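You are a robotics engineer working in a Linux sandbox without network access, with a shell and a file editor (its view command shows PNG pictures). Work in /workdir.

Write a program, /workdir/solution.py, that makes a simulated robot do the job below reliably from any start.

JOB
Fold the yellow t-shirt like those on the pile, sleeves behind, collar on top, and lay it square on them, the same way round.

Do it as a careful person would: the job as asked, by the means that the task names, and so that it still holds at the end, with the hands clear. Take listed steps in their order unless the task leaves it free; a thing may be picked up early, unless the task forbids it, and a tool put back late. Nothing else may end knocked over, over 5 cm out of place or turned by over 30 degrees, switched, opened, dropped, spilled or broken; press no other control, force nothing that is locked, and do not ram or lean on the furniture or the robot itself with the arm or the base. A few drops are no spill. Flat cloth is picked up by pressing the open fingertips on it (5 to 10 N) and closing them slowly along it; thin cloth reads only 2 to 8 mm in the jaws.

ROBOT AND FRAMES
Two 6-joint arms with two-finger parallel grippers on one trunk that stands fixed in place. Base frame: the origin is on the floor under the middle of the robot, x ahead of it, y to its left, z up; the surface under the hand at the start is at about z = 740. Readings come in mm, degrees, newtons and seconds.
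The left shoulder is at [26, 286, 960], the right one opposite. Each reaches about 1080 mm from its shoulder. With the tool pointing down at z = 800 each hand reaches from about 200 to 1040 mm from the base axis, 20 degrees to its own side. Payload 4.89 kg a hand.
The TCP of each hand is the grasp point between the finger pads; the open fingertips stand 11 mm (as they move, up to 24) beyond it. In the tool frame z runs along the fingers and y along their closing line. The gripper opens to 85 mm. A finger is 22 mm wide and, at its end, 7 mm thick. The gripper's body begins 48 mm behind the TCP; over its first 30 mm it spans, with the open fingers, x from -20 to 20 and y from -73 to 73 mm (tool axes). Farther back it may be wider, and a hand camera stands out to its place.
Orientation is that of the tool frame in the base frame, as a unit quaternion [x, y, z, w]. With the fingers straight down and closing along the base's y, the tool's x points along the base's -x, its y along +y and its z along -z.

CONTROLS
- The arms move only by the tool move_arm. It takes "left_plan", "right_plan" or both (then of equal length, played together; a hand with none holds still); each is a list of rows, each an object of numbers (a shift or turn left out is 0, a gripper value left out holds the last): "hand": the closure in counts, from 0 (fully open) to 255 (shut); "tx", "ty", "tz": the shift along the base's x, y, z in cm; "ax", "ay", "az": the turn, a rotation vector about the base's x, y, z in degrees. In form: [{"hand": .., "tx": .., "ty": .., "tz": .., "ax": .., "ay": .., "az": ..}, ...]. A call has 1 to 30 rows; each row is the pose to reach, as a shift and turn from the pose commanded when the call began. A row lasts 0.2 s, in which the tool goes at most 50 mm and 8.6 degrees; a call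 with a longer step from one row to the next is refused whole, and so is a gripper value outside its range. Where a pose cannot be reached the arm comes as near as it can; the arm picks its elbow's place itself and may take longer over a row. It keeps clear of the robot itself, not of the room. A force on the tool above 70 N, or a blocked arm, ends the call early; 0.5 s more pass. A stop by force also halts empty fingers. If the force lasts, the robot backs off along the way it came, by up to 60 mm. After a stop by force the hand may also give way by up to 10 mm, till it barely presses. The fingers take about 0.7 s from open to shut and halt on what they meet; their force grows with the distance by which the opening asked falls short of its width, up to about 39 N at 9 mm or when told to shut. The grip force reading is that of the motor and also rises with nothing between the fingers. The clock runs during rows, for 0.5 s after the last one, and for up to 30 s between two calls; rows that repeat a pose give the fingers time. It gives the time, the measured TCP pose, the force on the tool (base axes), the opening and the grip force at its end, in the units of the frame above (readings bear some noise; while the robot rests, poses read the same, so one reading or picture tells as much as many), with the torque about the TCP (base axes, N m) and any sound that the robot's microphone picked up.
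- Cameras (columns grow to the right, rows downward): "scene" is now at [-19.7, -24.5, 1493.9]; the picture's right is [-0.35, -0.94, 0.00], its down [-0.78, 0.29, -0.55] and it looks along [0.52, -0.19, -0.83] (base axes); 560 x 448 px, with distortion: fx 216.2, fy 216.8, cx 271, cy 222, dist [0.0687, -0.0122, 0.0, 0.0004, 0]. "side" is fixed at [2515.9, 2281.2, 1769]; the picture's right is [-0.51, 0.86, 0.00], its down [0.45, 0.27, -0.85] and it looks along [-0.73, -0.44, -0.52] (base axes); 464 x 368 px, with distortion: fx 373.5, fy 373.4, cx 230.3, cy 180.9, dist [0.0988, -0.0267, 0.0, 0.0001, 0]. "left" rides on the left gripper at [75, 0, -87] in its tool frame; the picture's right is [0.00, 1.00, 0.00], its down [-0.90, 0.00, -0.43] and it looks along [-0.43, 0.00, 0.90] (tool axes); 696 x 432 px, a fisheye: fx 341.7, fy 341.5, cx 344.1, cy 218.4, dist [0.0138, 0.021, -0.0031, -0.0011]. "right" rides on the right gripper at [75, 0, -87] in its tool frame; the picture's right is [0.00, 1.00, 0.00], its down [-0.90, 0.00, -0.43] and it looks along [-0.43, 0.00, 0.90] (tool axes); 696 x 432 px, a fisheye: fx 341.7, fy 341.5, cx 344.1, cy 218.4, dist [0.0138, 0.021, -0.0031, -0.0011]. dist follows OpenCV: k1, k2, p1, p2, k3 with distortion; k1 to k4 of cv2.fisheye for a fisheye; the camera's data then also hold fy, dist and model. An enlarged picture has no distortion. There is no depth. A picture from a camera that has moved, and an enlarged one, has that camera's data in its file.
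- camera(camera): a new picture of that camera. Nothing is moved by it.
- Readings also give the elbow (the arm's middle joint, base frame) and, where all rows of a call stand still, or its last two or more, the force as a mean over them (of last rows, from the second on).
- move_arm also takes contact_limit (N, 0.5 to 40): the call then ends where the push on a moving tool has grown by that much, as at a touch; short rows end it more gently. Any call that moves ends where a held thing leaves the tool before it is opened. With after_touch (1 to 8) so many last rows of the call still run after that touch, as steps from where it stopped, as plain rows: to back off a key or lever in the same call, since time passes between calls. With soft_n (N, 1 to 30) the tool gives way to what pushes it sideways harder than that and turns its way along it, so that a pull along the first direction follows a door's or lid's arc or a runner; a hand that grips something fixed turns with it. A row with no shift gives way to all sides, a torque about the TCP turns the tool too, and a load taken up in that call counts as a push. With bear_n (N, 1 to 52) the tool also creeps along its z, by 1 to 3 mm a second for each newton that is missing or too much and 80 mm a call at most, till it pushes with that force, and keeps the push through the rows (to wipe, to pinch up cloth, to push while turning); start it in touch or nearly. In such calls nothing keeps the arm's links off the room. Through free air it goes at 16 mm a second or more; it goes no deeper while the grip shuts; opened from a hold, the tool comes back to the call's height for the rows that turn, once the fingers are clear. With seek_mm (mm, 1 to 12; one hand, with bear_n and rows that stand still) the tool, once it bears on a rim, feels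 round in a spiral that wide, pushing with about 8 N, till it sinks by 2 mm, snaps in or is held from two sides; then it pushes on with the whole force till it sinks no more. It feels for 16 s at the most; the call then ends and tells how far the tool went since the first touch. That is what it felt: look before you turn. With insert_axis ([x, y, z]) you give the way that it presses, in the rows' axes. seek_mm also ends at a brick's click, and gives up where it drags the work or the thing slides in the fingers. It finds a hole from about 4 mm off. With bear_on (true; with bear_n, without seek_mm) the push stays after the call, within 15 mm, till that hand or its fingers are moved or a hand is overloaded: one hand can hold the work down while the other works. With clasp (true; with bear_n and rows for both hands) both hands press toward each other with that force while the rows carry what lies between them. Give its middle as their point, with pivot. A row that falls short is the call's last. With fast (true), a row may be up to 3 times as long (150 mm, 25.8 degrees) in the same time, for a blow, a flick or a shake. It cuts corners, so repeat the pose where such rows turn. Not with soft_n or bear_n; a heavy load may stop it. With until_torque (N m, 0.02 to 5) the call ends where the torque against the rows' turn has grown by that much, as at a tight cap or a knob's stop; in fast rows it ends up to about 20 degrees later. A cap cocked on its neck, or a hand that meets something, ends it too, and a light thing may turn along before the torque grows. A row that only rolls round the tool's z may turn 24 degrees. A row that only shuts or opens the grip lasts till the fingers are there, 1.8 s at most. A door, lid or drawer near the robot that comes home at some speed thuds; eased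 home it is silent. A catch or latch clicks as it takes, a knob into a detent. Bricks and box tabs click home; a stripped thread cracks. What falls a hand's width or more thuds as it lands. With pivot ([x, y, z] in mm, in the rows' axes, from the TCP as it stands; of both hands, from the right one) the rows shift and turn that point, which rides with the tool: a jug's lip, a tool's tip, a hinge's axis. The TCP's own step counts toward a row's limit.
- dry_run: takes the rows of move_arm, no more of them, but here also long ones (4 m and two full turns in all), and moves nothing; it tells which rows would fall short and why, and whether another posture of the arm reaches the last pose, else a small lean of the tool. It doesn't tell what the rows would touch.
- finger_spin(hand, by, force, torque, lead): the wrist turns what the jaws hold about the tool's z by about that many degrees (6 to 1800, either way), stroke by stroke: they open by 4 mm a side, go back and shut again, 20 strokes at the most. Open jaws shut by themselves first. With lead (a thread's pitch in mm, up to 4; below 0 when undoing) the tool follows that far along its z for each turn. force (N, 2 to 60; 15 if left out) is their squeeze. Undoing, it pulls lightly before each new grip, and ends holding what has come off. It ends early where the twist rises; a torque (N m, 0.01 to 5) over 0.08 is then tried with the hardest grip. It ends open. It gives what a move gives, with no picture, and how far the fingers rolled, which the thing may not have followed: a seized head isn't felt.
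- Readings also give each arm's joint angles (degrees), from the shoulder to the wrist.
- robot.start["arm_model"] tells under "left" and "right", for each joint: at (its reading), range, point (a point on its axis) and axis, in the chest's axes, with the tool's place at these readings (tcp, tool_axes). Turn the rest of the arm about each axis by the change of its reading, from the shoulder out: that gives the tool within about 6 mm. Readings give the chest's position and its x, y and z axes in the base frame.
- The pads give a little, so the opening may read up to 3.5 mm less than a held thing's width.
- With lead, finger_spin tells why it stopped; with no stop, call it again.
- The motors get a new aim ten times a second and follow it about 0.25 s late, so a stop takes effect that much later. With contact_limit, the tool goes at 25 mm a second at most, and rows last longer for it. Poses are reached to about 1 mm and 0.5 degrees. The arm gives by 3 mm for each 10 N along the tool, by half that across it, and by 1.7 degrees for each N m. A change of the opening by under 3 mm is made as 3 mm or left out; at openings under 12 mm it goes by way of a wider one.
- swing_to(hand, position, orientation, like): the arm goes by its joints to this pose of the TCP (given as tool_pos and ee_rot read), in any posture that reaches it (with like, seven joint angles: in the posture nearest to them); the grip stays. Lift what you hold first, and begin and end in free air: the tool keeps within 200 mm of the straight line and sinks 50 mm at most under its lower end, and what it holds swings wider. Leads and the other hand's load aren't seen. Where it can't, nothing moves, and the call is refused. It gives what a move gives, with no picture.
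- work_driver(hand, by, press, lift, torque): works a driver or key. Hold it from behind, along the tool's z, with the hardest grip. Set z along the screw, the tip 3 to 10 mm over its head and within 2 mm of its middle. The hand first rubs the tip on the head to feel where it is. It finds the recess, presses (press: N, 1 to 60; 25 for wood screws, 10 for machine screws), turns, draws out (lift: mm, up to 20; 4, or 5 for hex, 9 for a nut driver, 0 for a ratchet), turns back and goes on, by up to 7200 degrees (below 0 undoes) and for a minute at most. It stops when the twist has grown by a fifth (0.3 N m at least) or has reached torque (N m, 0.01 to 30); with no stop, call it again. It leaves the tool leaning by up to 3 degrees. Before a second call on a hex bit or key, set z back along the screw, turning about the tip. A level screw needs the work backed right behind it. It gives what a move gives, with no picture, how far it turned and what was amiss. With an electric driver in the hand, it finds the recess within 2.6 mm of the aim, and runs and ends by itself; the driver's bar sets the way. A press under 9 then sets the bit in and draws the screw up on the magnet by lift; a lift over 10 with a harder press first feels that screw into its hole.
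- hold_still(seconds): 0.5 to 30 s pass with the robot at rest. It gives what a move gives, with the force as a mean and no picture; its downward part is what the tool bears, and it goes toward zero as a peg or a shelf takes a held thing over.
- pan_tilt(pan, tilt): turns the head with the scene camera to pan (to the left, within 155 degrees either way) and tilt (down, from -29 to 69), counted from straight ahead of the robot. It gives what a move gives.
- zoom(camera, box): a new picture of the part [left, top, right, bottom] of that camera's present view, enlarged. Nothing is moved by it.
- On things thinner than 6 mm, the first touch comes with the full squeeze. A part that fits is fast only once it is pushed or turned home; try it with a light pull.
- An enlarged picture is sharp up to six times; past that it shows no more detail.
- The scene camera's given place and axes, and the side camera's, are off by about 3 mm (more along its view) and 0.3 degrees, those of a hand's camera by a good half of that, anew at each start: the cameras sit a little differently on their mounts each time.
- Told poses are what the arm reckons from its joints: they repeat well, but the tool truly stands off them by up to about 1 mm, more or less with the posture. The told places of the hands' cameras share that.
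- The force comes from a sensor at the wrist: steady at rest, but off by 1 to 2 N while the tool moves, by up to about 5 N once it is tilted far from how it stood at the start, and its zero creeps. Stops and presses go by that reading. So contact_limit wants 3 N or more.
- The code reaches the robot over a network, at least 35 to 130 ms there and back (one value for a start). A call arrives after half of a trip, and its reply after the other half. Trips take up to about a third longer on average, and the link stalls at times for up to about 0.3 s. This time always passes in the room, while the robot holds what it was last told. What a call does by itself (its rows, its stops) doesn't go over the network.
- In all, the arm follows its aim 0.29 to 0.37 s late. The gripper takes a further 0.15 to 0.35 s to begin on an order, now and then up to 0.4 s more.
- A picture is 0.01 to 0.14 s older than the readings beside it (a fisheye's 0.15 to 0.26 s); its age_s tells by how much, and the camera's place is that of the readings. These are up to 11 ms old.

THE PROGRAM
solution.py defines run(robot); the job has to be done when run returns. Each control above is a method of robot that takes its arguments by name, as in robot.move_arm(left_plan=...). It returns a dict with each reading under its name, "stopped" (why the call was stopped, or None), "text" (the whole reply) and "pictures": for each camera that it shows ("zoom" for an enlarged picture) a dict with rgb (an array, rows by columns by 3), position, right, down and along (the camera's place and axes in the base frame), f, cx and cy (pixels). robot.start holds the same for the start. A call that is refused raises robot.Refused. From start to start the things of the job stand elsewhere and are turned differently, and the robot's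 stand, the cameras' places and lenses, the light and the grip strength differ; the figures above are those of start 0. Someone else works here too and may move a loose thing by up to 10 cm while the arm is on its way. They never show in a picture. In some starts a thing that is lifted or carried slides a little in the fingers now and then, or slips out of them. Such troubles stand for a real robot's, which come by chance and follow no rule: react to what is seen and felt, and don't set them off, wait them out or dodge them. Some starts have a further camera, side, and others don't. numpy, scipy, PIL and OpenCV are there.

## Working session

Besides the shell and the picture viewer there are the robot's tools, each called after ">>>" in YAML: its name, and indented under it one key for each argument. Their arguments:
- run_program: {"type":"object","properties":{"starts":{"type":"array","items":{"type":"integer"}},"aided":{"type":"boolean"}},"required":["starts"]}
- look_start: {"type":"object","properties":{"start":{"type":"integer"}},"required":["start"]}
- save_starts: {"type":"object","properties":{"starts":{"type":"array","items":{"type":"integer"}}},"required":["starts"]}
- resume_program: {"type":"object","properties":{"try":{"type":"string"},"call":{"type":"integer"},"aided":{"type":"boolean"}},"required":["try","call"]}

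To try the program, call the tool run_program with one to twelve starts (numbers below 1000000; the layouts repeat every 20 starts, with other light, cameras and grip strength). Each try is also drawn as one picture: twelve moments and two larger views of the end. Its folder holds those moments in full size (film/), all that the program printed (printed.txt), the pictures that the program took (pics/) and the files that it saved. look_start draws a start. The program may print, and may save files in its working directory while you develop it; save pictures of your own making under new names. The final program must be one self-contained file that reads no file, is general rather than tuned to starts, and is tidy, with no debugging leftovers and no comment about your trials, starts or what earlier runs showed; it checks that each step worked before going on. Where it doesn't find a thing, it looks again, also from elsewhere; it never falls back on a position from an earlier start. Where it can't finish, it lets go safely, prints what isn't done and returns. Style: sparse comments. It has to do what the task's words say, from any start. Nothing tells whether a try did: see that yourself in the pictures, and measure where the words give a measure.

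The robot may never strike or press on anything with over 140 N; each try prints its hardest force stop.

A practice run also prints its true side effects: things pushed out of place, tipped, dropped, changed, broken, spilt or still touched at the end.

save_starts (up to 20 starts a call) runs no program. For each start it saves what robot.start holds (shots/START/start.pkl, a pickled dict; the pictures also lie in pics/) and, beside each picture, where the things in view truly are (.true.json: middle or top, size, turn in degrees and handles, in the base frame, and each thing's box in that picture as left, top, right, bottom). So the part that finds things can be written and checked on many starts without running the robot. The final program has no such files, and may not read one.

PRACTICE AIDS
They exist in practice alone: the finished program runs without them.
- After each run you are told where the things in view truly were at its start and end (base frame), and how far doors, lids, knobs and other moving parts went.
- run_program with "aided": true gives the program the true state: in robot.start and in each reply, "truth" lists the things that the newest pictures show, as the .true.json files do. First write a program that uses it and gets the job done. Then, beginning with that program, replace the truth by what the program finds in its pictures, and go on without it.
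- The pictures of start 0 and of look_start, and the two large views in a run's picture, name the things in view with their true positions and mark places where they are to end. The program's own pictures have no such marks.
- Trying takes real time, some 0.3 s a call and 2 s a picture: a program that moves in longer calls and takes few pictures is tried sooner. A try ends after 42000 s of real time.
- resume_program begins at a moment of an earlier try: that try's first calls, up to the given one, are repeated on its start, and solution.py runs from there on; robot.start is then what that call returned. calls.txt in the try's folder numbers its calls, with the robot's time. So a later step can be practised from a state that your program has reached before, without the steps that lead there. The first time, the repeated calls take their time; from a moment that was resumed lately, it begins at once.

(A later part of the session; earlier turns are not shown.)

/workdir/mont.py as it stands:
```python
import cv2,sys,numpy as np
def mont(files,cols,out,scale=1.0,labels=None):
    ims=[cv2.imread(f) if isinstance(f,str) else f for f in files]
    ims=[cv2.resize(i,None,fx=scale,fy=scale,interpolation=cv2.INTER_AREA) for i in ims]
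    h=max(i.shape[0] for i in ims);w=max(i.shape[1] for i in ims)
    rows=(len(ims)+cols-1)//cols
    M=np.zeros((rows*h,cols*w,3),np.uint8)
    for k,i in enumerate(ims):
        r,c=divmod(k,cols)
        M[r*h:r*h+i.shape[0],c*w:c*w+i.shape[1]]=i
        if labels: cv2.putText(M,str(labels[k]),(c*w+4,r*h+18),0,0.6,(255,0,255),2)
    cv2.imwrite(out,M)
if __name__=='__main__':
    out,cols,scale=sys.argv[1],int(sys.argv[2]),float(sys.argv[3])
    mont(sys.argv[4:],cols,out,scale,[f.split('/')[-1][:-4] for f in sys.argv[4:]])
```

View /workdir/v/a.png

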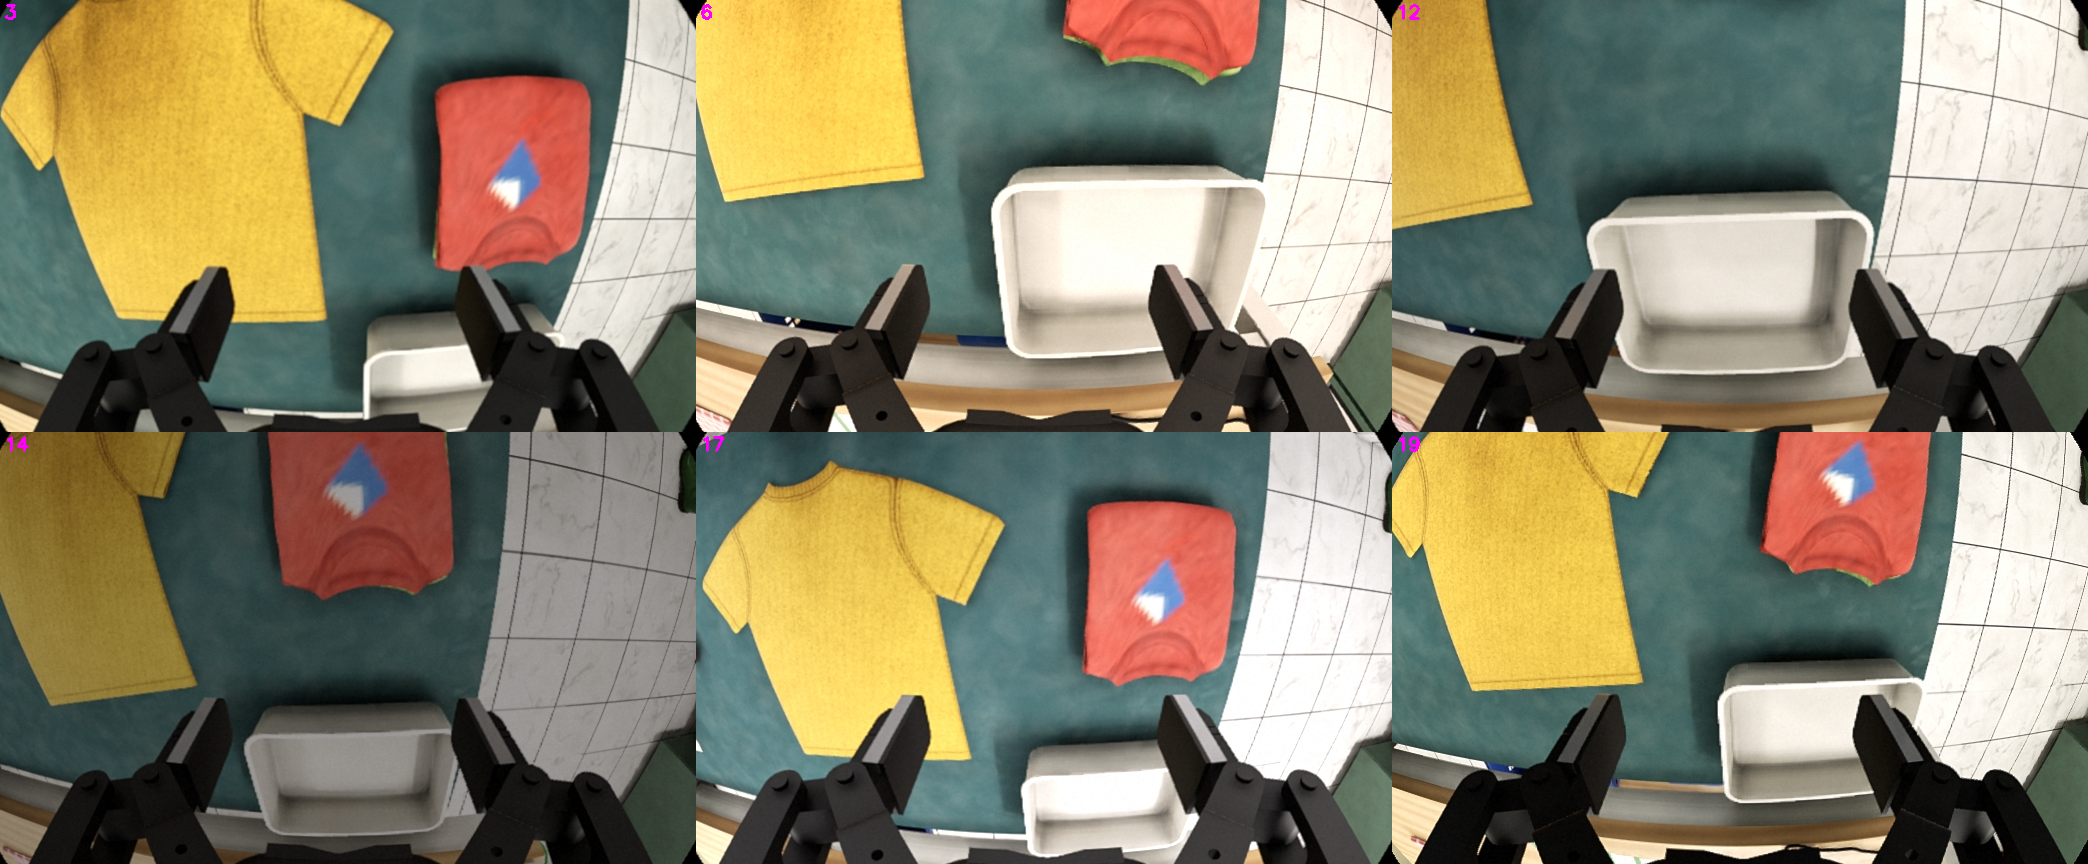

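```bash
cd /workdir; cat > lib.py <<'E'
import numpy as np, cv2, pickle
from scipy.spatial.transform import Rotation as Rot

SIDES=('left','right')
DOWN=Rot.from_quat([0,1,0,0])

def project(pic,P):
    P=np.asarray(P,float)
    d=P-np.asarray(pic['position'])
    x,y,z=d@np.asarray(pic['right']),d@np.asarray(pic['down']),d@np.asarray(pic['along'])
    k=pic.get('dist'); model=pic.get('model')
    if model=='fisheye':
        r=np.hypot(x,y)+1e-9; t=np.arctan2(r,z)
        td=t*(1+k[0]*t**2+k[1]*t**4+k[2]*t**6+k[3]*t**8)
        a,b=x/r*td,y/r*td; ok=t<1.25
    else:
        zz=np.maximum(z,1e-6); a,b=x/zz,y/zz; r2=a*a+b*b; ok=(z>1)&(r2<3.2)
        if k is not None and len(k)==5:
            g=1+k[0]*r2+k[1]*r2**2+k[4]*r2**3
            a,b=a*g+2*k[2]*a*b+k[3]*(r2+2*a*a),b*g+k[2]*(r2+2*b*b)+2*k[3]*a*b
    u=pic['cx']+pic['f']*a; v=pic['cy']+pic.get('fy',pic['f'])*b
    return np.where(ok,u,-1e4),np.where(ok,v,-1e4)

def ortho(pic,z,x0,x1,y0,y1,res=1.0):
    """rows: x from x1 down to x0; columns: y from y1 down to y0"""
    X,Y=np.meshgrid(np.arange(x1,x0,-res),np.arange(y1,y0,-res),indexing='ij')
    u,v=project(pic,np.stack([X,Y,np.full_like(X,z,dtype=float)],-1))
    return cv2.remap(np.ascontiguousarray(pic['rgb']),u.astype(np.float32),v.astype(np.float32),cv2.INTER_LINEAR)

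def ori(yaw=0,lean=(0,0)):
    """tool pointing down, turned by yaw; lean = rotation vector (deg) about base x,y afterwards"""
    return Rot.from_rotvec([lean[0],lean[1],0],degrees=True)*Rot.from_euler('z',yaw,degrees=True)*DOWN

class Bot:
    def __init__(s,robot):
        s.r=robot; s.last=robot.start; s.n=0
    def pos(s,h): return np.array(s.last[h+'_tool_pos'],float)
    def rot(s,h): return Rot.from_quat(s.last[h+'_ee_rot'])
    def keep(s,rep):
        if 'left_tool_pos' in rep: s.last=rep
        return rep
    def rows(s,h,path):
        p0,R0=s.pos(h),s.rot(h); out=[]
        for p,R,g in path:
            t=(np.asarray(p,float)-p0)/10; a=(R*R0.inv()).as_rotvec(degrees=True)
            row=dict(tx=t[0],ty=t[1],tz=t[2],ax=a[0],ay=a[1],az=a[2])
            row={k:round(float(v),3) for k,v in row.items()}
            if g is not None: row['hand']=int(round(g))
            out.append(row)
        return out
    def play(s,paths,**kw):
        n=max(len(p) for p in paths.values())
        paths={h:list(p)+[p[-1]]*(n-len(p)) for h,p in paths.items()}
        for i in range(0,n,30):
            rep=s.keep(s.r.move_arm(**{h+'_plan':s.rows(h,p[i:i+30]) for h,p in paths.items()},**kw))
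            if rep['stopped']: print('STOP',rep['stopped']); break
        return rep
    def line(s,goals,step=40,turn=7.5,start=None):
        n=1
        st={h:(s.pos(h),s.rot(h)) for h in goals} if start is None else start
        for h,(p,R,g) in goals.items():
            n=max(n,np.linalg.norm(np.asarray(p)-st[h][0])/step,np.degrees((R*st[h][1].inv()).magnitude())/turn)
        n=int(np.ceil(n)); out={}
        for h,(p,R,g) in goals.items():
            p0,R0=st[h][:2]; w=(R*R0.inv()).as_rotvec()
            out[h]=[(p0+(np.asarray(p)-p0)*k/n,Rot.from_rotvec(w*k/n)*R0,g) for k in range(1,n+1)]
        return out
    def go(s,step=40,turn=7.5,kw={},**goals):
        return s.play(s.line(goals,step,turn),**kw)
    def show(s,tag=''):
        L=s.last
        print(tag,'t',L['clock'],*[f"| {h[0]} {L[h+'_tool_pos']} F{L[h+'_force']} w{L[h+'_grip_width']} g{L[h+'_gripper_force']}" for h in SIDES])
    def cam(s,c):
        return s.keep(s.r.camera(camera=c))['pictures'][c]
    def zoom(s,c,pic,pts,pad=4):
        u,v=project(pic,pts); H,W=pic['rgb'].shape[:2]
        box=[int(max(0,u.min()-pad)),int(max(0,v.min()-pad)),int(min(W,u.max()+pad)),int(min(H,v.max()+pad))]
        return s.keep(s.r.zoom(camera=c,box=box))['pictures']['zoom']
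def dump(name,pic):
    pickle.dump(pic,open(name+'.pkl','wb'))
    cv2.imwrite(name+'.png',pic['rgb'][...,::-1])
E
cat > e1.py <<'E'
def run(robot):
    b=Bot(robot)
    print(robot.start.get('truth'))
    T={t['name']:t for t in robot.start['truth']['things']} if isinstance(robot.start['truth'],dict) else {t['name']:t for t in robot.start['truth']}
    c=np.array(T['yellow t-shirt']['centre'])
    rep=b.go(left=([560,420,1050],ori(0,(0,20)),0),right=([c[0]+10,c[1],1100],ori(0,(0,25)),0))
    print(rep['text'],list(rep['pictures']))
    dump('l0',b.cam('left'));dump('r0',b.cam('right'))
    rep=robot.pan_tilt(pan=0,tilt=55); print(rep['text'],list(rep['pictures']))
    s=b.cam('scene');dump('s0',s)
    z=b.zoom('scene',s,[[300,-300,740],[800,-300,740],[300,300,740],[800,300,740]]);dump('z0',z)
    print({k:v for k,v in z.items() if k!='rgb'},z['rgb'].shape)
    z=b.zoom('scene',s,[[400,260,740],[700,260,780],[400,520,740],[700,520,780]]);dump('z1',z)
    rep=robot.dry_run(left_plan=b.rows('left',[([740,160,800],ori(0),0)]),right_plan=b.rows('right',[([400,240,800],ori(0),0)]))
    print(rep)
E
cat lib.py e1.py > solution.py
```

```text
(no output)
```

>>> run_program:
  starts: [4]
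  aided: true

```text
start 4: the program ran to its end; ended at 4 s after 8 calls; force stops 0; side effects: none; picture: runs/003_start4/film.png
truly, at the start (base frame, mm): yellow t-shirt middle [534.0, 0.0, 742.0], its own corners (two of the hem, then the upper outer ends) [[753.0, 182.0, 742.0], [777.0, -150.0, 742.0], [437.0, -260.0, 743.0], [402.0, 243.0, 743.0]], the middle of its top edge [332.0, -15.0, 742.0], 100% lying open; jam jar middle [593.0, -409.0, 773.0], turned -90.0 degrees; jam jar middle [514.0, -452.0, 773.0], turned -90.0 degrees; jar clip middle [438.0, -414.0, 760.0], turned -84.0 degrees; jam jar middle [593.0, -495.0, 773.0], turned -90.0 degrees; folded t-shirt middle [528.0, 377.0, 771.0], turned -82.0 degrees; jam jar middle [514.0, -538.0, 773.0], turned -90.0 degrees; jar clip middle [438.0, -510.0, 760.0], turned -94.0 degrees; jar clip middle [359.0, -462.0, 760.0], turned -97.0 degrees; folded t-shirt middle [540.0, 387.0, 750.0], turned -85.0 degrees; jam jar middle [593.0, -581.0, 773.0], turned -90.0 degrees; jar clip middle [359.0, -558.0, 760.0], turned -87.0 degrees; jar clip middle [438.0, -606.0, 760.0], turned -81.0 degrees; washing basket middle [840.0, 365.0, 777.0], turned -88.0 degrees
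truly, at the end (base frame, mm): yellow t-shirt middle [534.0, 0.0, 742.0], its own corners (two of the hem, then the upper outer ends) [[753.0, 182.0, 742.0], [777.0, -150.0, 742.0], [437.0, -260.0, 743.0], [402.0, 243.0, 743.0]], the middle of its top edge [332.0, -15.0, 742.0], 100% lying open; folded t-shirt middle [528.0, 377.0, 771.0], turned -82.0 degrees; folded t-shirt middle [540.0, 387.0, 750.0], turned -85.0 degrees; washing basket middle [840.0, 365.0, 777.0], turned -88.0 degrees
.6]
left_elbow: [145.0, 433.1, 1376.0]
right_tool_pos: [543.5, 0.1, 1099.9]
right_ee_rot: [0.0, 0.976, 0.002, -0.217]
right_force: [-0.4, -0.4, 0.2]
right_wrist_torque: [0.06, -0.08, -0.02]
right_grip_width: 85.3
right_gripper_force: 0.1
right_joint angles: [24.9, 32.2, 0.0, 52.2, 61.4, 79.6, 22.7]
right_elbow: [262.2, -318.1, 1320.2]
left joints allow a turn about the tool's z of: [160.0, -180.0]
right joints allow a turn about the tool's z of: [150.0, -190.0]
chest position: [0.0, 0.2, 960.0]
chest axes: [[1.0, 0.0001, 0.0001], [-0.0001, 1.0, 0.0001], [-0.0001, -0.0001, 1.0]]
head pan, tilt: [-1.6, 55.6] []
clock: 3.9
left_tool_pos: [559.8, 420.5, 1050.0]
left_ee_rot: [0.0, 0.985, 0.001, -0.173]
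left_force: [0.5, -0.4, 1.1]
left_wrist_torque: [0.03, 0.0, -0.01]
left_grip_width: 85.3
left_gripper_force: 0.1
left_joint angles: [-13.3, 11.6, 0.0, 88.0, 80.2, 94.6, -12.6]
left_elbow: [145.0, 433.1, 1376.0]
right_tool_pos: [543.7, -0.0, 1099.8]
right_ee_rot: [-0.001, 0.976, 0.001, -0.217]
right_force: [-0.4, -0.6, 0.1]
right_wrist_torque: [0.09, -0.08, -0.03]
right_grip_width: 85.3
right_gripper_force: 0.1
right_joint angles: [24.9, 32.2, 0.0, 52.2, 61.4, 79.6, 22.6]
right_elbow: [262.2, -318.1, 1320.2]
chest position: [0.0, 0.2, 960.0]
chest axes: [[1.0, 0.0, 0.0], [0.0, 1.0, 0.0], [0.0, 0.0, 1.0]]
head pan, tilt: [-0.1, 55.0] []
{'position': array([-1.3900e+01, -1.0000e-01,  1.4957e+03]), 'right': array([-0.0018, -1.    ,  0.    ]), 'down': array([-0.8187,  0.0015, -0.5742]), 'along': array([ 0.5742, -0.001 , -0.8187]), 'f': 709.7, 'cx': 281.6, 'cy': 221.1, 'age_s': 0.017} (445, 560, 3)
{'stopped': None, 'text': 'every row is in reach', 'every row is in reach': '', 'truth': [{'name': 'yellow t-shirt', 'centre': [534.0, 0.0, 742.0], 'corners': [[402.0, 243.0, 743.0], [437.0, -260.0, 743.0], [777.0, -150.0, 742.0], [753.0, 182.0, 742.0]], 'top_z': 748.0, 'own_corners': [[753.0, 182.0, 742.0], [777.0, -150.0, 742.0], [437.0, -260.0, 743.0], [402.0, 243.0, 743.0]], 'lies_open': 1.0, 'neck': [332.0, -15.0, 742.0]}, {'name': 'folded t-shirt', 'centre': [528.0, 377.0, 771.0], 'size': [189.0, 229.0, 21.0], 'yaw': -82.0, 'tilt': 0, 'foot_top_z': [761.0, 782.0]}, {'name': 'folded t-shirt', 'centre': [540.0, 387.0, 750.0], 'size': [189.0, 229.0, 21.0], 'yaw': -85.0, 'tilt': 0, 'foot_top_z': [738.0, 762.0]}, {'name': 'washing basket', 'centre': [840.0, 365.0, 777.0], 'size': [260.0, 200.0, 75.0], 'yaw': -88.0, 'tilt': 0, 'foot_top_z': [740.0, 815.0]}], 'pictures': {}}
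```

```bash
cd /workdir; ls -R runs/003_start4 | head -50; cat runs/003_start4/calls.txt | cut -c1-200; python3 -c "
from lib import *
from mont import mont
d='runs/003_start4/'
L=lambda n:pickle.load(open(d+n+'.pkl','rb'))
ims=[ortho(L('r0'),742,250,850,-350,350)[...,::-1],ortho(L('z0'),742,250,850,-350,350)[...,::-1],ortho(L('l0'),780,380,680,200,550,.5)[...,::-1],ortho(L('z1'),780,380,680,200,550,.5)[...,::-1]]
mont(ims,2,'v/a.png')
"
```

```text
runs/003_start4:
calls.txt
film
film.png
l0.pkl
l0.png
pics
printed.txt
r0.pkl
r0.png
s0.pkl
s0.png
solution.py
z0.pkl
z0.png
z1.pkl
z1.png

runs/003_start4/film:
00_0s.png
01_0s.png
02_0s.png
03_4s.png
04_4s.png
05_4s.png
06_4s.png
07_4s.png
08_4s.png
09_4s.png
10_4s.png
11_4s.png

runs/003_start4/pics:
000_left.json
000_left.png
000_right.json
000_right.png
000_scene.json
000_scene.png
000_side.json
000_side.png
002_left.json
002_left.png
003_right.json
003_right.png
005_scene.json
005_scene.png
006_zoom.json
006_zoom.png
007_zoom.json
1 2.6 s move_arm
2 2.7 s camera
3 2.8 s camera
4 3.9 s pan_tilt
5 4.0 s camera
6 4.1 s zoom
7 4.2 s zoom
8 4.3 s dry_run
```

View /workdir/v/a.png

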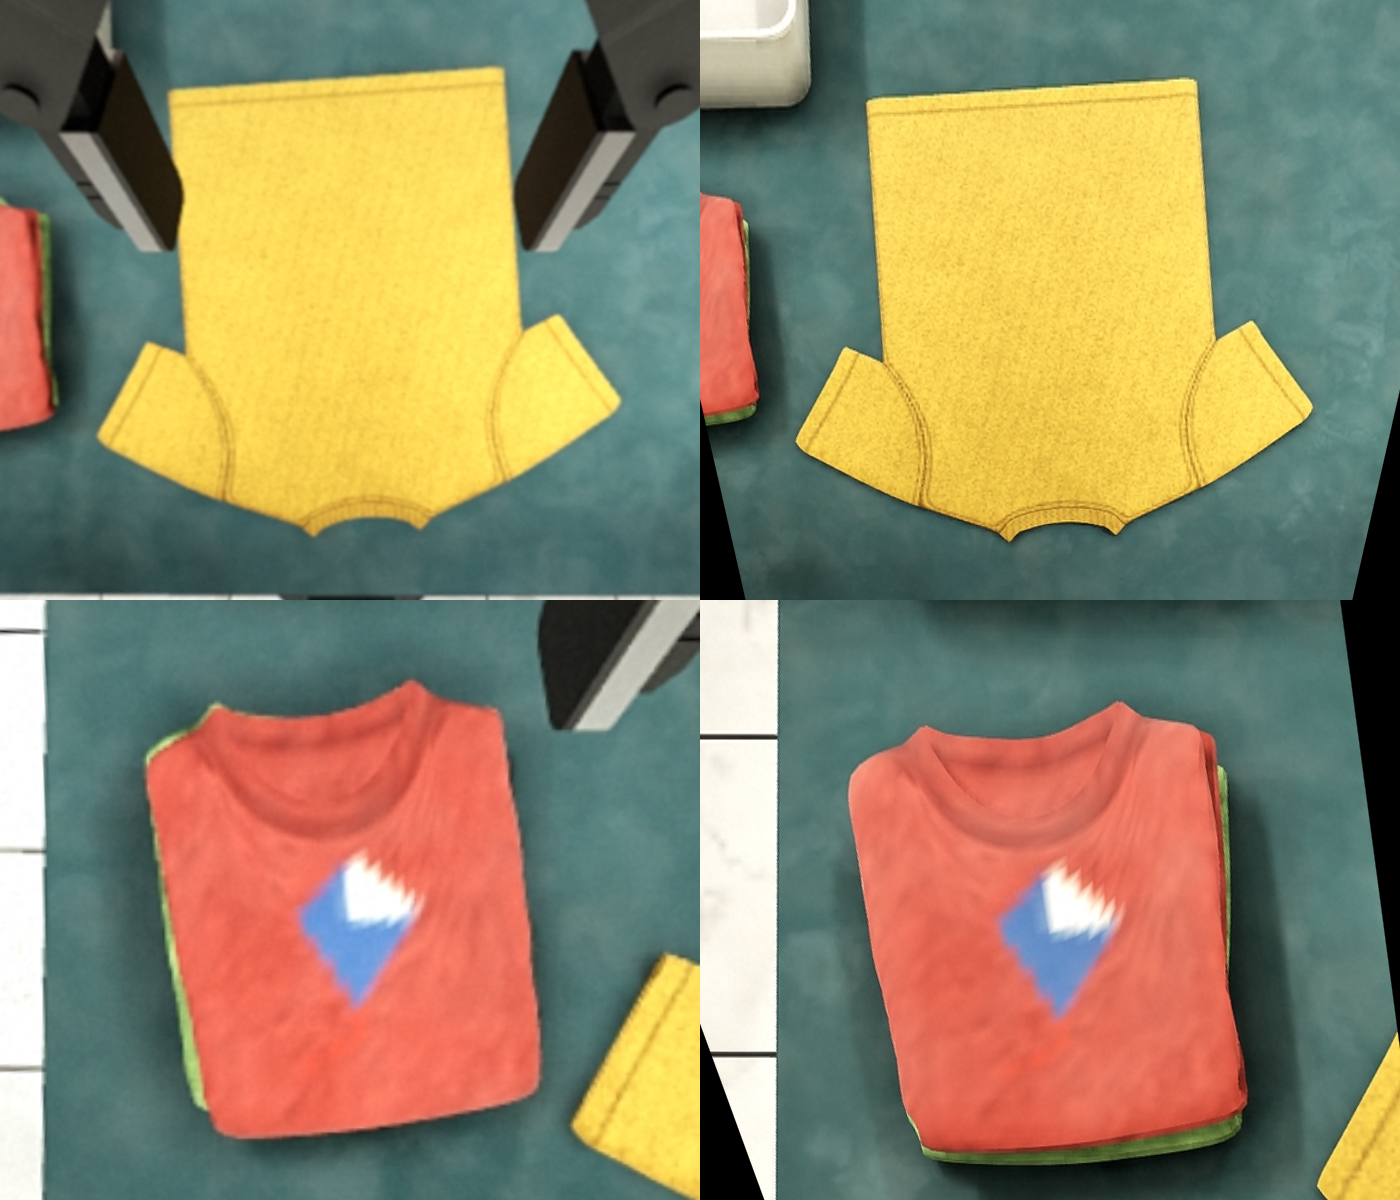

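View /workdir/runs/003_start4/film.png

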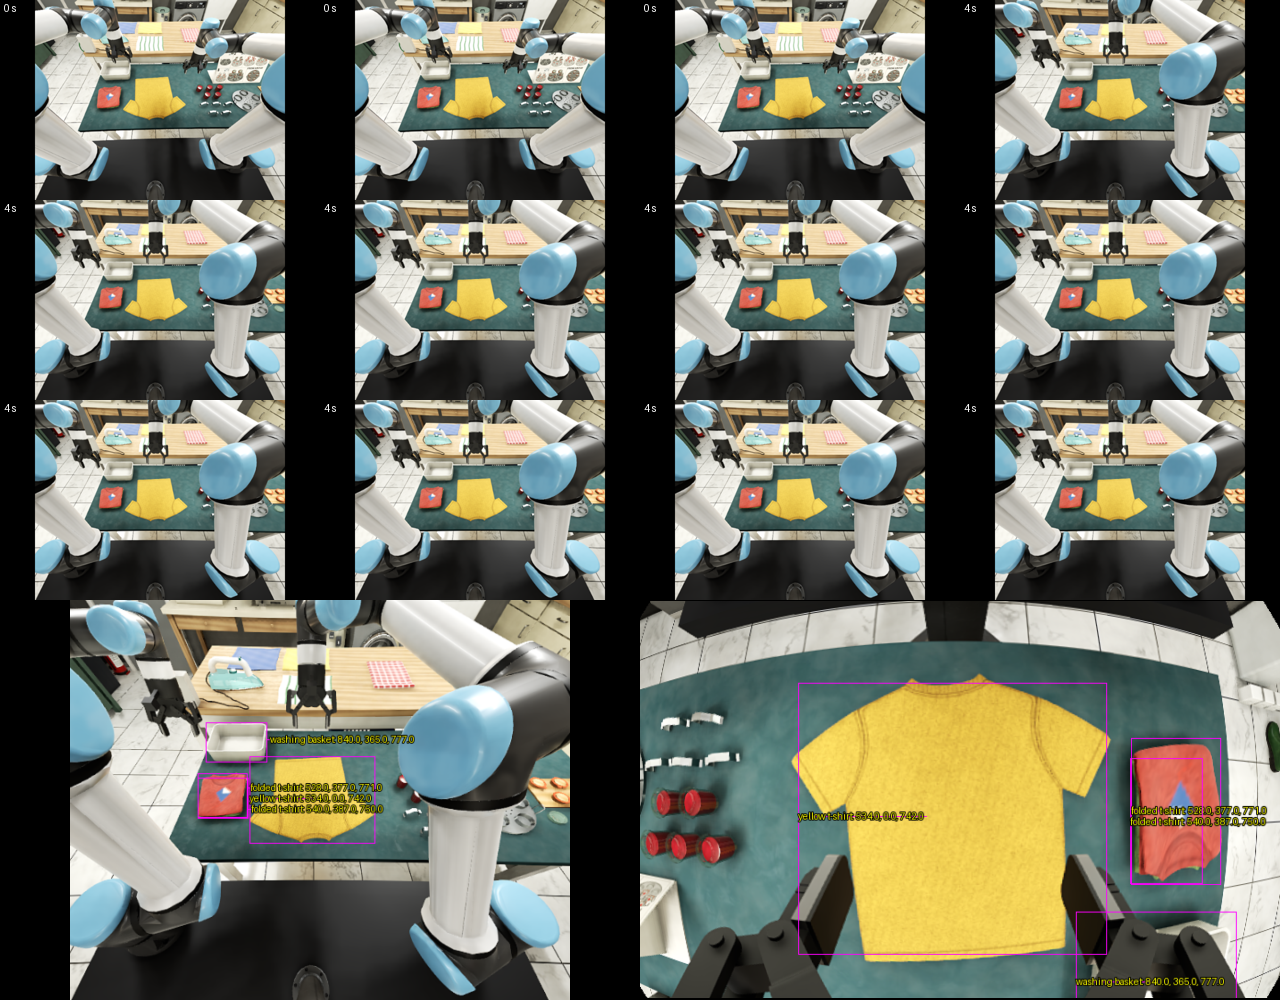

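```bash
cd /workdir; cat >> lib.py <<'E'

def truth(rep,name='yellow t-shirt'):
    return [t for t in rep['truth'] if t['name']==name]
class Frame:
    def __init__(s,o,ang):
        s.o=np.array(o[:2],float); s.ang=ang; a=np.radians(ang)
        s.u=np.array([np.cos(a),np.sin(a),0]); s.v=np.array([-np.sin(a),np.cos(a),0])
    def __call__(s,u,v,z=0): return np.array([*s.o,740.])+u*s.u+v*s.v+[0,0,z]
    def ori(s,yaw=0,roll=0,pitch=0):
        return Rot.from_euler('z',s.ang,degrees=True)*Rot.from_rotvec([roll,pitch,0],degrees=True)*Rot.from_euler('z',yaw,degrees=True)*DOWN
def true_frame(rep):
    t=truth(rep)[0]; c=np.array(t['own_corners']); n=np.array(t['neck']); d=(c[0]+c[1])/2-n
    return Frame(n,np.degrees(np.arctan2(d[1],d[0])))
def cnt(w): return float(np.clip(255*(1-w/85.),0,255))
def tcp(tip,R,off=24): return np.asarray(tip)-R.apply([0,0,off])
E
cat > e2.py <<'E'
def run(robot):
    b=Bot(robot); F=true_frame(robot.start)
    robot.pan_tilt(pan=0,tilt=55); s=b.cam('scene')
    k=[0]
    def snap(tag,hands=True):
        b.show(tag); k[0]+=1
        dump(f'{k[0]:02d}_{tag}_z',b.zoom('scene',s,[F(-40,-280),F(-40,280),F(460,-280,60),F(460,280,60)]))
        if hands:
            for h in SIDES: dump(f'{k[0]:02d}_{tag}_{h[0]}',b.cam(h))
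    W=40
    A=(418,158); B=(125,228)
    RA=F.ori(0); RB=F.ori(0)
    # left: hem, right: sleeve
    for la,lb in (('left','right'),('right','left')):
        for m in (1,-1):
            v=lambda x:x if m==1 else 180-x
            rep=robot.dry_run(**{la+'_plan':b.rows(la,[(tcp(F(A[0],v(A[1]),10),RA),RA,0)]),lb+'_plan':b.rows(lb,[(tcp(F(B[0],v(B[1]),10),RB),RB,0)])})
            print(la,m,rep['text'])
    b.go(left=(tcp(F(*A,200),RA),RA,cnt(W)),right=(tcp(F(B[0],-100,200),RB),RB,cnt(W)))
    b.go(left=(tcp(F(*A,100),RA),RA,cnt(W)),right=(tcp(F(*B,100),RB),RB,cnt(W)))
    b.go(left=(tcp(F(*A,10),RA),RA,cnt(W)),right=(tcp(F(*B,10),RB),RB,cnt(W)))
    snap('above')
    rep=b.keep(robot.move_arm(left_plan=[dict(hand=cnt(W))]*5,right_plan=[dict(hand=cnt(W))]*5,bear_n=7)); print(rep['text'])
    snap('press')
    rows=[dict(hand=int(g)) for g in np.linspace(cnt(W),255,10)]+[dict(hand=255)]*2
    rep=b.keep(robot.move_arm(left_plan=rows,right_plan=rows,bear_n=7)); print(rep['text'])
    snap('closed')
    c=90
    def arc(t0,t1,n):
        P={'left':[],'right':[]}
        for t in np.linspace(t0,t1,n+1)[1:]:
            for h,(u,v) in (('left',A),('right',B)):
                r=v-c-5; th=np.radians(t)
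                R=F.ori(0,roll=max(0,(t-60)/120*45))
                P[h].append((tcp(F(u,c+r*np.cos(th),5+12*t/180+0.85*r*np.sin(th)),R),R,255))
        return P
    for t in (0,45,90,135):
        b.play(arc(t,t+45,6)); snap(f'arc{t+45}')
    b.play({h:[(b.pos(h),b.rot(h),cnt(25))]*3 for h in SIDES}); snap('open')
    b.go(step=15,**{h:(b.pos(h)-b.rot(h).apply([0,0,50]),b.rot(h),None) for h in SIDES}); snap('out')
    b.go(left=([600,350,1000],ori(0),0),right=([500,-250,1000],ori(0),0)); snap('end',False)
E
cat lib.py e2.py > solution.py
```

```text
(no output)
```

>>> run_program:
  starts: [5]
  aided: true

```text
start 5: the program ran to its end; ended at 38 s after 46 calls; force stops 0; side effects: none; picture: runs/004_start5/film.png
truly, at the start (base frame, mm): yellow t-shirt middle [540.0, 2.0, 742.0], its own corners (two of the hem, then the upper outer ends) [[758.0, 185.0, 742.0], [783.0, -147.0, 742.0], [444.0, -259.0, 743.0], [407.0, 245.0, 743.0]], the middle of its top edge [338.0, -14.0, 742.0], 100% lying open; jam jar middle [593.0, -359.0, 773.0], turned -90.0 degrees; jar clip middle [438.0, -364.0, 760.0], turned -84.0 degrees; jam jar middle [514.0, -402.0, 773.0], turned -90.0 degrees; folded t-shirt middle [546.0, 440.0, 771.0], turned -88.0 degrees; folded t-shirt middle [556.0, 444.0, 750.0], turned -91.0 degrees; jam jar middle [593.0, -445.0, 773.0], turned -90.0 degrees; jar clip middle [359.0, -412.0, 760.0], turned -97.0 degrees; jar clip middle [438.0, -460.0, 760.0], turned -94.0 degrees; washing basket middle [840.0, 415.0, 777.0], turned -88.0 degrees; jam jar middle [514.0, -488.0, 773.0], turned -90.0 degrees; jam jar middle [593.0, -531.0, 773.0], turned -90.0 degrees
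truly, at the end (base frame, mm): yellow t-shirt middle [544.0, -26.0, 744.0], its own corners (two of the hem, then the upper outer ends) [[771.0, 30.0, 756.0], [783.0, -129.0, 742.0], [443.0, -240.0, 742.0], [449.0, -69.0, 772.0]], the middle of its top edge [338.0, 6.0, 742.0], 73% lying open; folded t-shirt middle [546.0, 440.0, 771.0], turned -88.0 degrees; jam jar middle [593.0, -359.0, 773.0], turned -90.0 degrees; jar clip middle [438.0, -364.0, 760.0], turned -84.0 degrees; folded t-shirt middle [556.0, 444.0, 750.0], turned -91.0 degrees; jam jar middle [514.0, -402.0, 773.0], turned -90.0 degrees; jam jar middle [593.0, -445.0, 773.0], turned -90.0 degrees; jar clip middle [359.0, -412.0, 760.0], turned -97.0 degrees; jar clip middle [438.0, -460.0, 760.0], turned -94.0 degrees; jam jar middle [514.0, -488.0, 773.0], turned -90.0 degrees; washing basket middle [840.0, 415.0, 777.0], turned -88.0 degrees; jam jar middle [593.0, -531.0, 773.0], turned -90.0 degrees; jar clip middle [359.0, -508.0, 760.0], turned -87.0 degrees; jar clip middle [438.0, -556.0, 760.0], turned -81.0 degrees
que: [0.06, 0.1, 0.01]
right_grip_width: 40.8
right_gripper_force: 1.7
right_joint angles: [48.8, 49.3, 0.0, 76.9, 126.0, 90.0, 44.4]
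right_elbow: [267.1, -173.1, 1236.9]
left joints allow a turn about the tool's z of: [180.0, -160.0]
right joints allow a turn about the tool's z of: [130.0, -220.0]
chest position: [-0.2, -0.1, 960.1]
chest axes: [[1.0, 0.0, 0.0004], [0.0, 1.0, 0.0001], [-0.0004, -0.0001, 1.0]]
head pan, tilt: [0.0, 55.1]
press t 10.0 | l [743.5, 175.1, 763.4] F[-1.3, -0.1, 7.5] w40.3 g1.3 | r [445.6, 223.1, 764.1] F[-1.0, -2.3, 9.5] w40.8 g1.7
clock: 20.2
left_tool_pos: [743.5, 175.2, 765.4]
left_ee_rot: [-0.036, 0.999, -0.001, 0.001]
left_force: [-1.7, 0.1, 8.1]
left_mean force: [-0.46, -0.92, 7.27]
left_wrist_torque: [-0.02, 0.01, -0.02]
left_grip_width: 4.3
left_gripper_force: 7.0
left_joint angles: [9.1, 46.4, 0.0, 82.4, 129.0, 90.0, 13.2]
left_elbow: [362.9, 365.1, 1253.0]
right_tool_pos: [446.0, 223.1, 765.9]
right_ee_rot: [-0.038, 0.999, -0.001, -0.001]
right_force: [-0.5, -2.5, 7.4]
right_mean force: [-0.14, -1.52, 7.36]
right_wrist_torque: [0.13, 0.1, -0.01]
right_grip_width: 4.3
right_gripper_force: 6.2
right_joint angles: [48.7, 49.1, 0.0, 76.8, 125.7, 90.0, 44.4]
right_elbow: [267.1, -174.0, 1237.9]
left joints allow a turn about the tool's z of: [180.0, -160.0]
right joints allow a turn about the tool's z of: [130.0, -220.0]
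chest position: [-0.2, -0.1, 960.1]
chest axes: [[1.0, 0.0, 0.0004], [0.0, 1.0, 0.0001], [-0.0004, -0.0001, 1.0]]
head pan, tilt: [0.0, 55.1]
closed t 20.2 | l [743.5, 175.2, 765.4] F[-1.7, 0.1, 8.1] w4.3 g7.0 | r [446.0, 223.1, 765.9] F[-0.5, -2.5, 7.4] w4.3 g6.2
arc45 t 22.7 | l [743.5, 151.9, 806.2] F[0.1, 0.1, -0.3] w4.3 g6.8 | r [447.9, 178.4, 848.8] F[0.2, 0.0, -0.3] w4.1 g6.3
arc90 t 25.2 | l [748.4, 102.9, 828.2] F[-0.2, 0.5, -0.1] w4.1 g6.6 | r [455.6, 80.6, 887.7] F[-0.1, -0.6, -0.4] w4.1 g6.1
arc135 t 27.8 | l [752.1, 51.8, 813.3] F[0.4, 0.6, 0.0] w4.1 g6.2 | r [464.3, -19.9, 855.4] F[-1.9, -0.3, -1.0] w4.1 g5.1
arc180 t 30.3 | l [754.6, 28.4, 773.7] F[0.1, -0.1, -0.2] w4.1 g5.7 | r [467.2, -64.4, 774.1] F[-2.3, -0.7, -1.3] w4.1 g5.3
open t 32.5 | l [754.5, 28.4, 773.7] F[0.5, -0.2, 0.0] w24.7 g0.1 | r [467.1, -64.4, 774.0] F[-2.4, -0.6, -1.2] w24.7 g0.1
out t 34.4 | l [754.1, 12.0, 791.6] F[0.7, -0.2, -1.0] w25.2 g0.1 | r [469.2, -90.8, 799.8] F[-2.6, -1.2, -0.9] w25.2 g0.1
end t 38.0 | l [599.8, 350.2, 999.9] F[0.1, 0.0, 0.1] w84.7 g0.0 | r [499.7, -249.4, 1000.9] F[0.0, 0.2, -0.2] w85.2 g0.0
```

```bash
cd /workdir; d=$(ls -d runs/* | tail -1); echo $d; cat $d/printed.txt | cut -c1-300
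```

```text
runs/004_start5
left 1 every row is in reach
left -1 every row is in reach
right 1 every row is in reach
right -1 every row is in reach
above t 7.7 | l [743.1, 175.8, 773.8] F[0.1, 0.3, 0.0] w40.1 g0.1 | r [445.3, 222.6, 774.0] F[-0.5, 0.4, -0.1] w40.3 g0.0
clock: 10.0
left_tool_pos: [743.5, 175.1, 763.4]
left_ee_rot: [-0.036, 0.999, -0.004, 0.001]
left_force: [-1.3, -0.1, 7.5]
left_mean force: [-0.61, 0.0, 2.94]
left_wrist_torque: [-0.19, -0.04, -0.02]
left_grip_width: 40.3
left_gripper_force: 1.3
left_joint angles: [8.9, 46.5, 0.0, 82.6, 129.4, 89.5, 13.1]
left_elbow: [363.9, 365.1, 1252.0]
right_tool_pos: [445.6, 223.1, 764.1]
right_ee_rot: [-0.038, 0.999, -0.001, 0.0]
right_force: [-1.0, -2.3, 9.5]
right_mean force: [-0.35, -0.63, 3.23]
right_wrist_torque: [0.06, 0.1, 0.01]
right_grip_width: 40.8
right_gripper_force: 1.7
right_joint angles: [48.8, 49.3, 0.0, 76.9, 126.0, 90.0, 44.4]
right_elbow: [267.1, -173.1, 1236.9]
left joints allow a turn about the tool's z of: [180.0, -160.0]
right joints allow a turn about the tool's z of: [130.0, -220.0]
chest position: [-0.2, -0.1, 960.1]
chest axes: [[1.0, 0.0, 0.0004], [0.0, 1.0, 0.0001], [-0.0004, -0.0001, 1.0]]
head pan, tilt: [0.0, 55.1]
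press t 10.0 | l [743.5, 175.1, 763.4] F[-1.3, -0.1, 7.5] w40.3 g1.3 | r [445.6, 223.1, 764.1] F[-1.0, -2.3, 9.5] w40.8 g1.7
clock: 20.2
left_tool_pos: [743.5, 175.2, 765.4]
left_ee_rot: [-0.036, 0.999, -0.001, 0.001]
left_force: [-1.7, 0.1, 8.1]
left_mean force: [-0.46, -0.92, 7.27]
left_wrist_torque: [-0.02, 0.01, -0.02]
left_grip_width: 4.3
left_gripper_force: 7.0
left_joint angles: [9.1, 46.4, 0.0, 82.4, 129.0, 90.0, 13.2]
left_elbow: [362.9, 365.1, 1253.0]
right_tool_pos: [446.0, 223.1, 765.9]
right_ee_rot: [-0.038, 0.999, -0.001, -0.001]
right_force: [-0.5, -2.5, 7.4]
right_mean force: [-0.14, -1.52, 7.36]
right_wrist_torque: [0.13, 0.1, -0.01]
right_grip_width: 4.3
right_gripper_force: 6.2
right_joint angles: [48.7, 49.1, 0.0, 76.8, 125.7, 90.0, 44.4]
right_elbow: [267.1, -174.0, 1237.9]
left joints allow a turn about the tool's z of: [180.0, -160.0]
right joints allow a turn about the tool's z of: [130.0, -220.0]
chest position: [-0.2, -0.1, 960.1]
chest axes: [[1.0, 0.0, 0.0004], [0.0, 1.0, 0.0001], [-0.0004, -0.0001, 1.0]]
head pan, tilt: [0.0, 55.1]
closed t 20.2 | l [743.5, 175.2, 765.4] F[-1.7, 0.1, 8.1] w4.3 g7.0 | r [446.0, 223.1, 765.9] F[-0.5, -2.5, 7.4] w4.3 g6.2
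arc45 t 22.7 | l [743.5, 151.9, 806.2] F[0.1, 0.1, -0.3] w4.3 g6.8 | r [447.9, 178.4, 848.8] F[0.2, 0.0, -0.3] w4.1 g6.3
arc90 t 25.2 | l [748.4, 102.9, 828.2] F[-0.2, 0.5, -0.1] w4.1 g6.6 | r [455.6, 80.6, 887.7] F[-0.1, -0.6, -0.4] w4.1 g6.1
arc135 t 27.8 | l [752.1, 51.8, 813.3] F[0.4, 0.6, 0.0] w4.1 g6.2 | r [464.3, -19.9, 855.4] F[-1.9, -0.3, -1.0] w4.1 g5.1
arc180 t 30.3 | l [754.6, 28.4, 773.7] F[0.1, -0.1, -0.2] w4.1 g5.7 | r [467.2, -64.4, 774.1] F[-2.3, -0.7, -1.3] w4.1 g5.3
open t 32.5 | l [754.5, 28.4, 773.7] F[0.5, -0.2, 0.0] w24.7 g0.1 | r [467.1, -64.4, 774.0] F[-2.4, -0.6, -1.2] w24.7 g0.1
out t 34.4 | l [754.1, 12.0, 791.6] F[0.7, -0.2, -1.0] w25.2 g0.1 | r [469.2, -90.8, 799.8] F[-2.6, -1.2, -0.9] w25.2 g0.1
end t 38.0 | l [599.8, 350.2, 999.9] F[0.1, 0.0, 0.1] w84.7 g0.0 | r [499.7, -249.4, 1000.9] F[0.0, 0.2, -0.2] w85.2 g0.0
```

```bash
cd /workdir; d=runs/004_start5; python3 mont.py v/a.png 4 0.9 $d/*_z.png; python3 mont.py v/b.png 3 0.9 $d/*_l.png; python3 mont.py v/c.png 3 0.9 $d/*_r.png; ls -l --time-style=full-iso $d/*.png | awk '{print $7,$9}' | head -40
```

```text
21:24:34.273967282 runs/004_start5/01_above_l.png
21:24:35.537967225 runs/004_start5/01_above_r.png
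21:24:31.713967397 runs/004_start5/01_above_z.png
21:24:55.697966319 runs/004_start5/02_press_l.png
21:24:58.733966183 runs/004_start5/02_press_r.png
21:24:52.877966446 runs/004_start5/02_press_z.png
21:27:37.805959039 runs/004_start5/03_closed_l.png
21:27:41.117958891 runs/004_start5/03_closed_r.png
21:27:34.537959186 runs/004_start5/03_closed_z.png
21:28:18.549957210 runs/004_start5/04_arc45_l.png
21:28:22.013957054 runs/004_start5/04_arc45_r.png
21:28:15.149957362 runs/004_start5/04_arc45_z.png
21:29:02.813955222 runs/004_start5/05_arc90_l.png
21:29:07.109955029 runs/004_start5/05_arc90_r.png
21:28:58.737955405 runs/004_start5/05_arc90_z.png
21:29:54.845952885 runs/004_start5/06_arc135_l.png
21:29:59.217952689 runs/004_start5/06_arc135_r.png
21:29:50.593953076 runs/004_start5/06_arc135_z.png
21:30:50.017950407 runs/004_start5/07_arc180_l.png
21:30:54.845950190 runs/004_start5/07_arc180_r.png
21:30:45.433950613 runs/004_start5/07_arc180_z.png
21:31:33.165948470 runs/004_start5/08_open_l.png
21:31:36.637948314 runs/004_start5/08_open_r.png
21:31:29.825948620 runs/004_start5/08_open_z.png
21:32:04.229947075 runs/004_start5/09_out_l.png
21:32:07.501946928 runs/004_start5/09_out_r.png
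21:32:01.013947219 runs/004_start5/09_out_z.png
21:32:15.933946549 runs/004_start5/10_end_z.png
00:00:00.000000000 runs/004_start5/film.png
```

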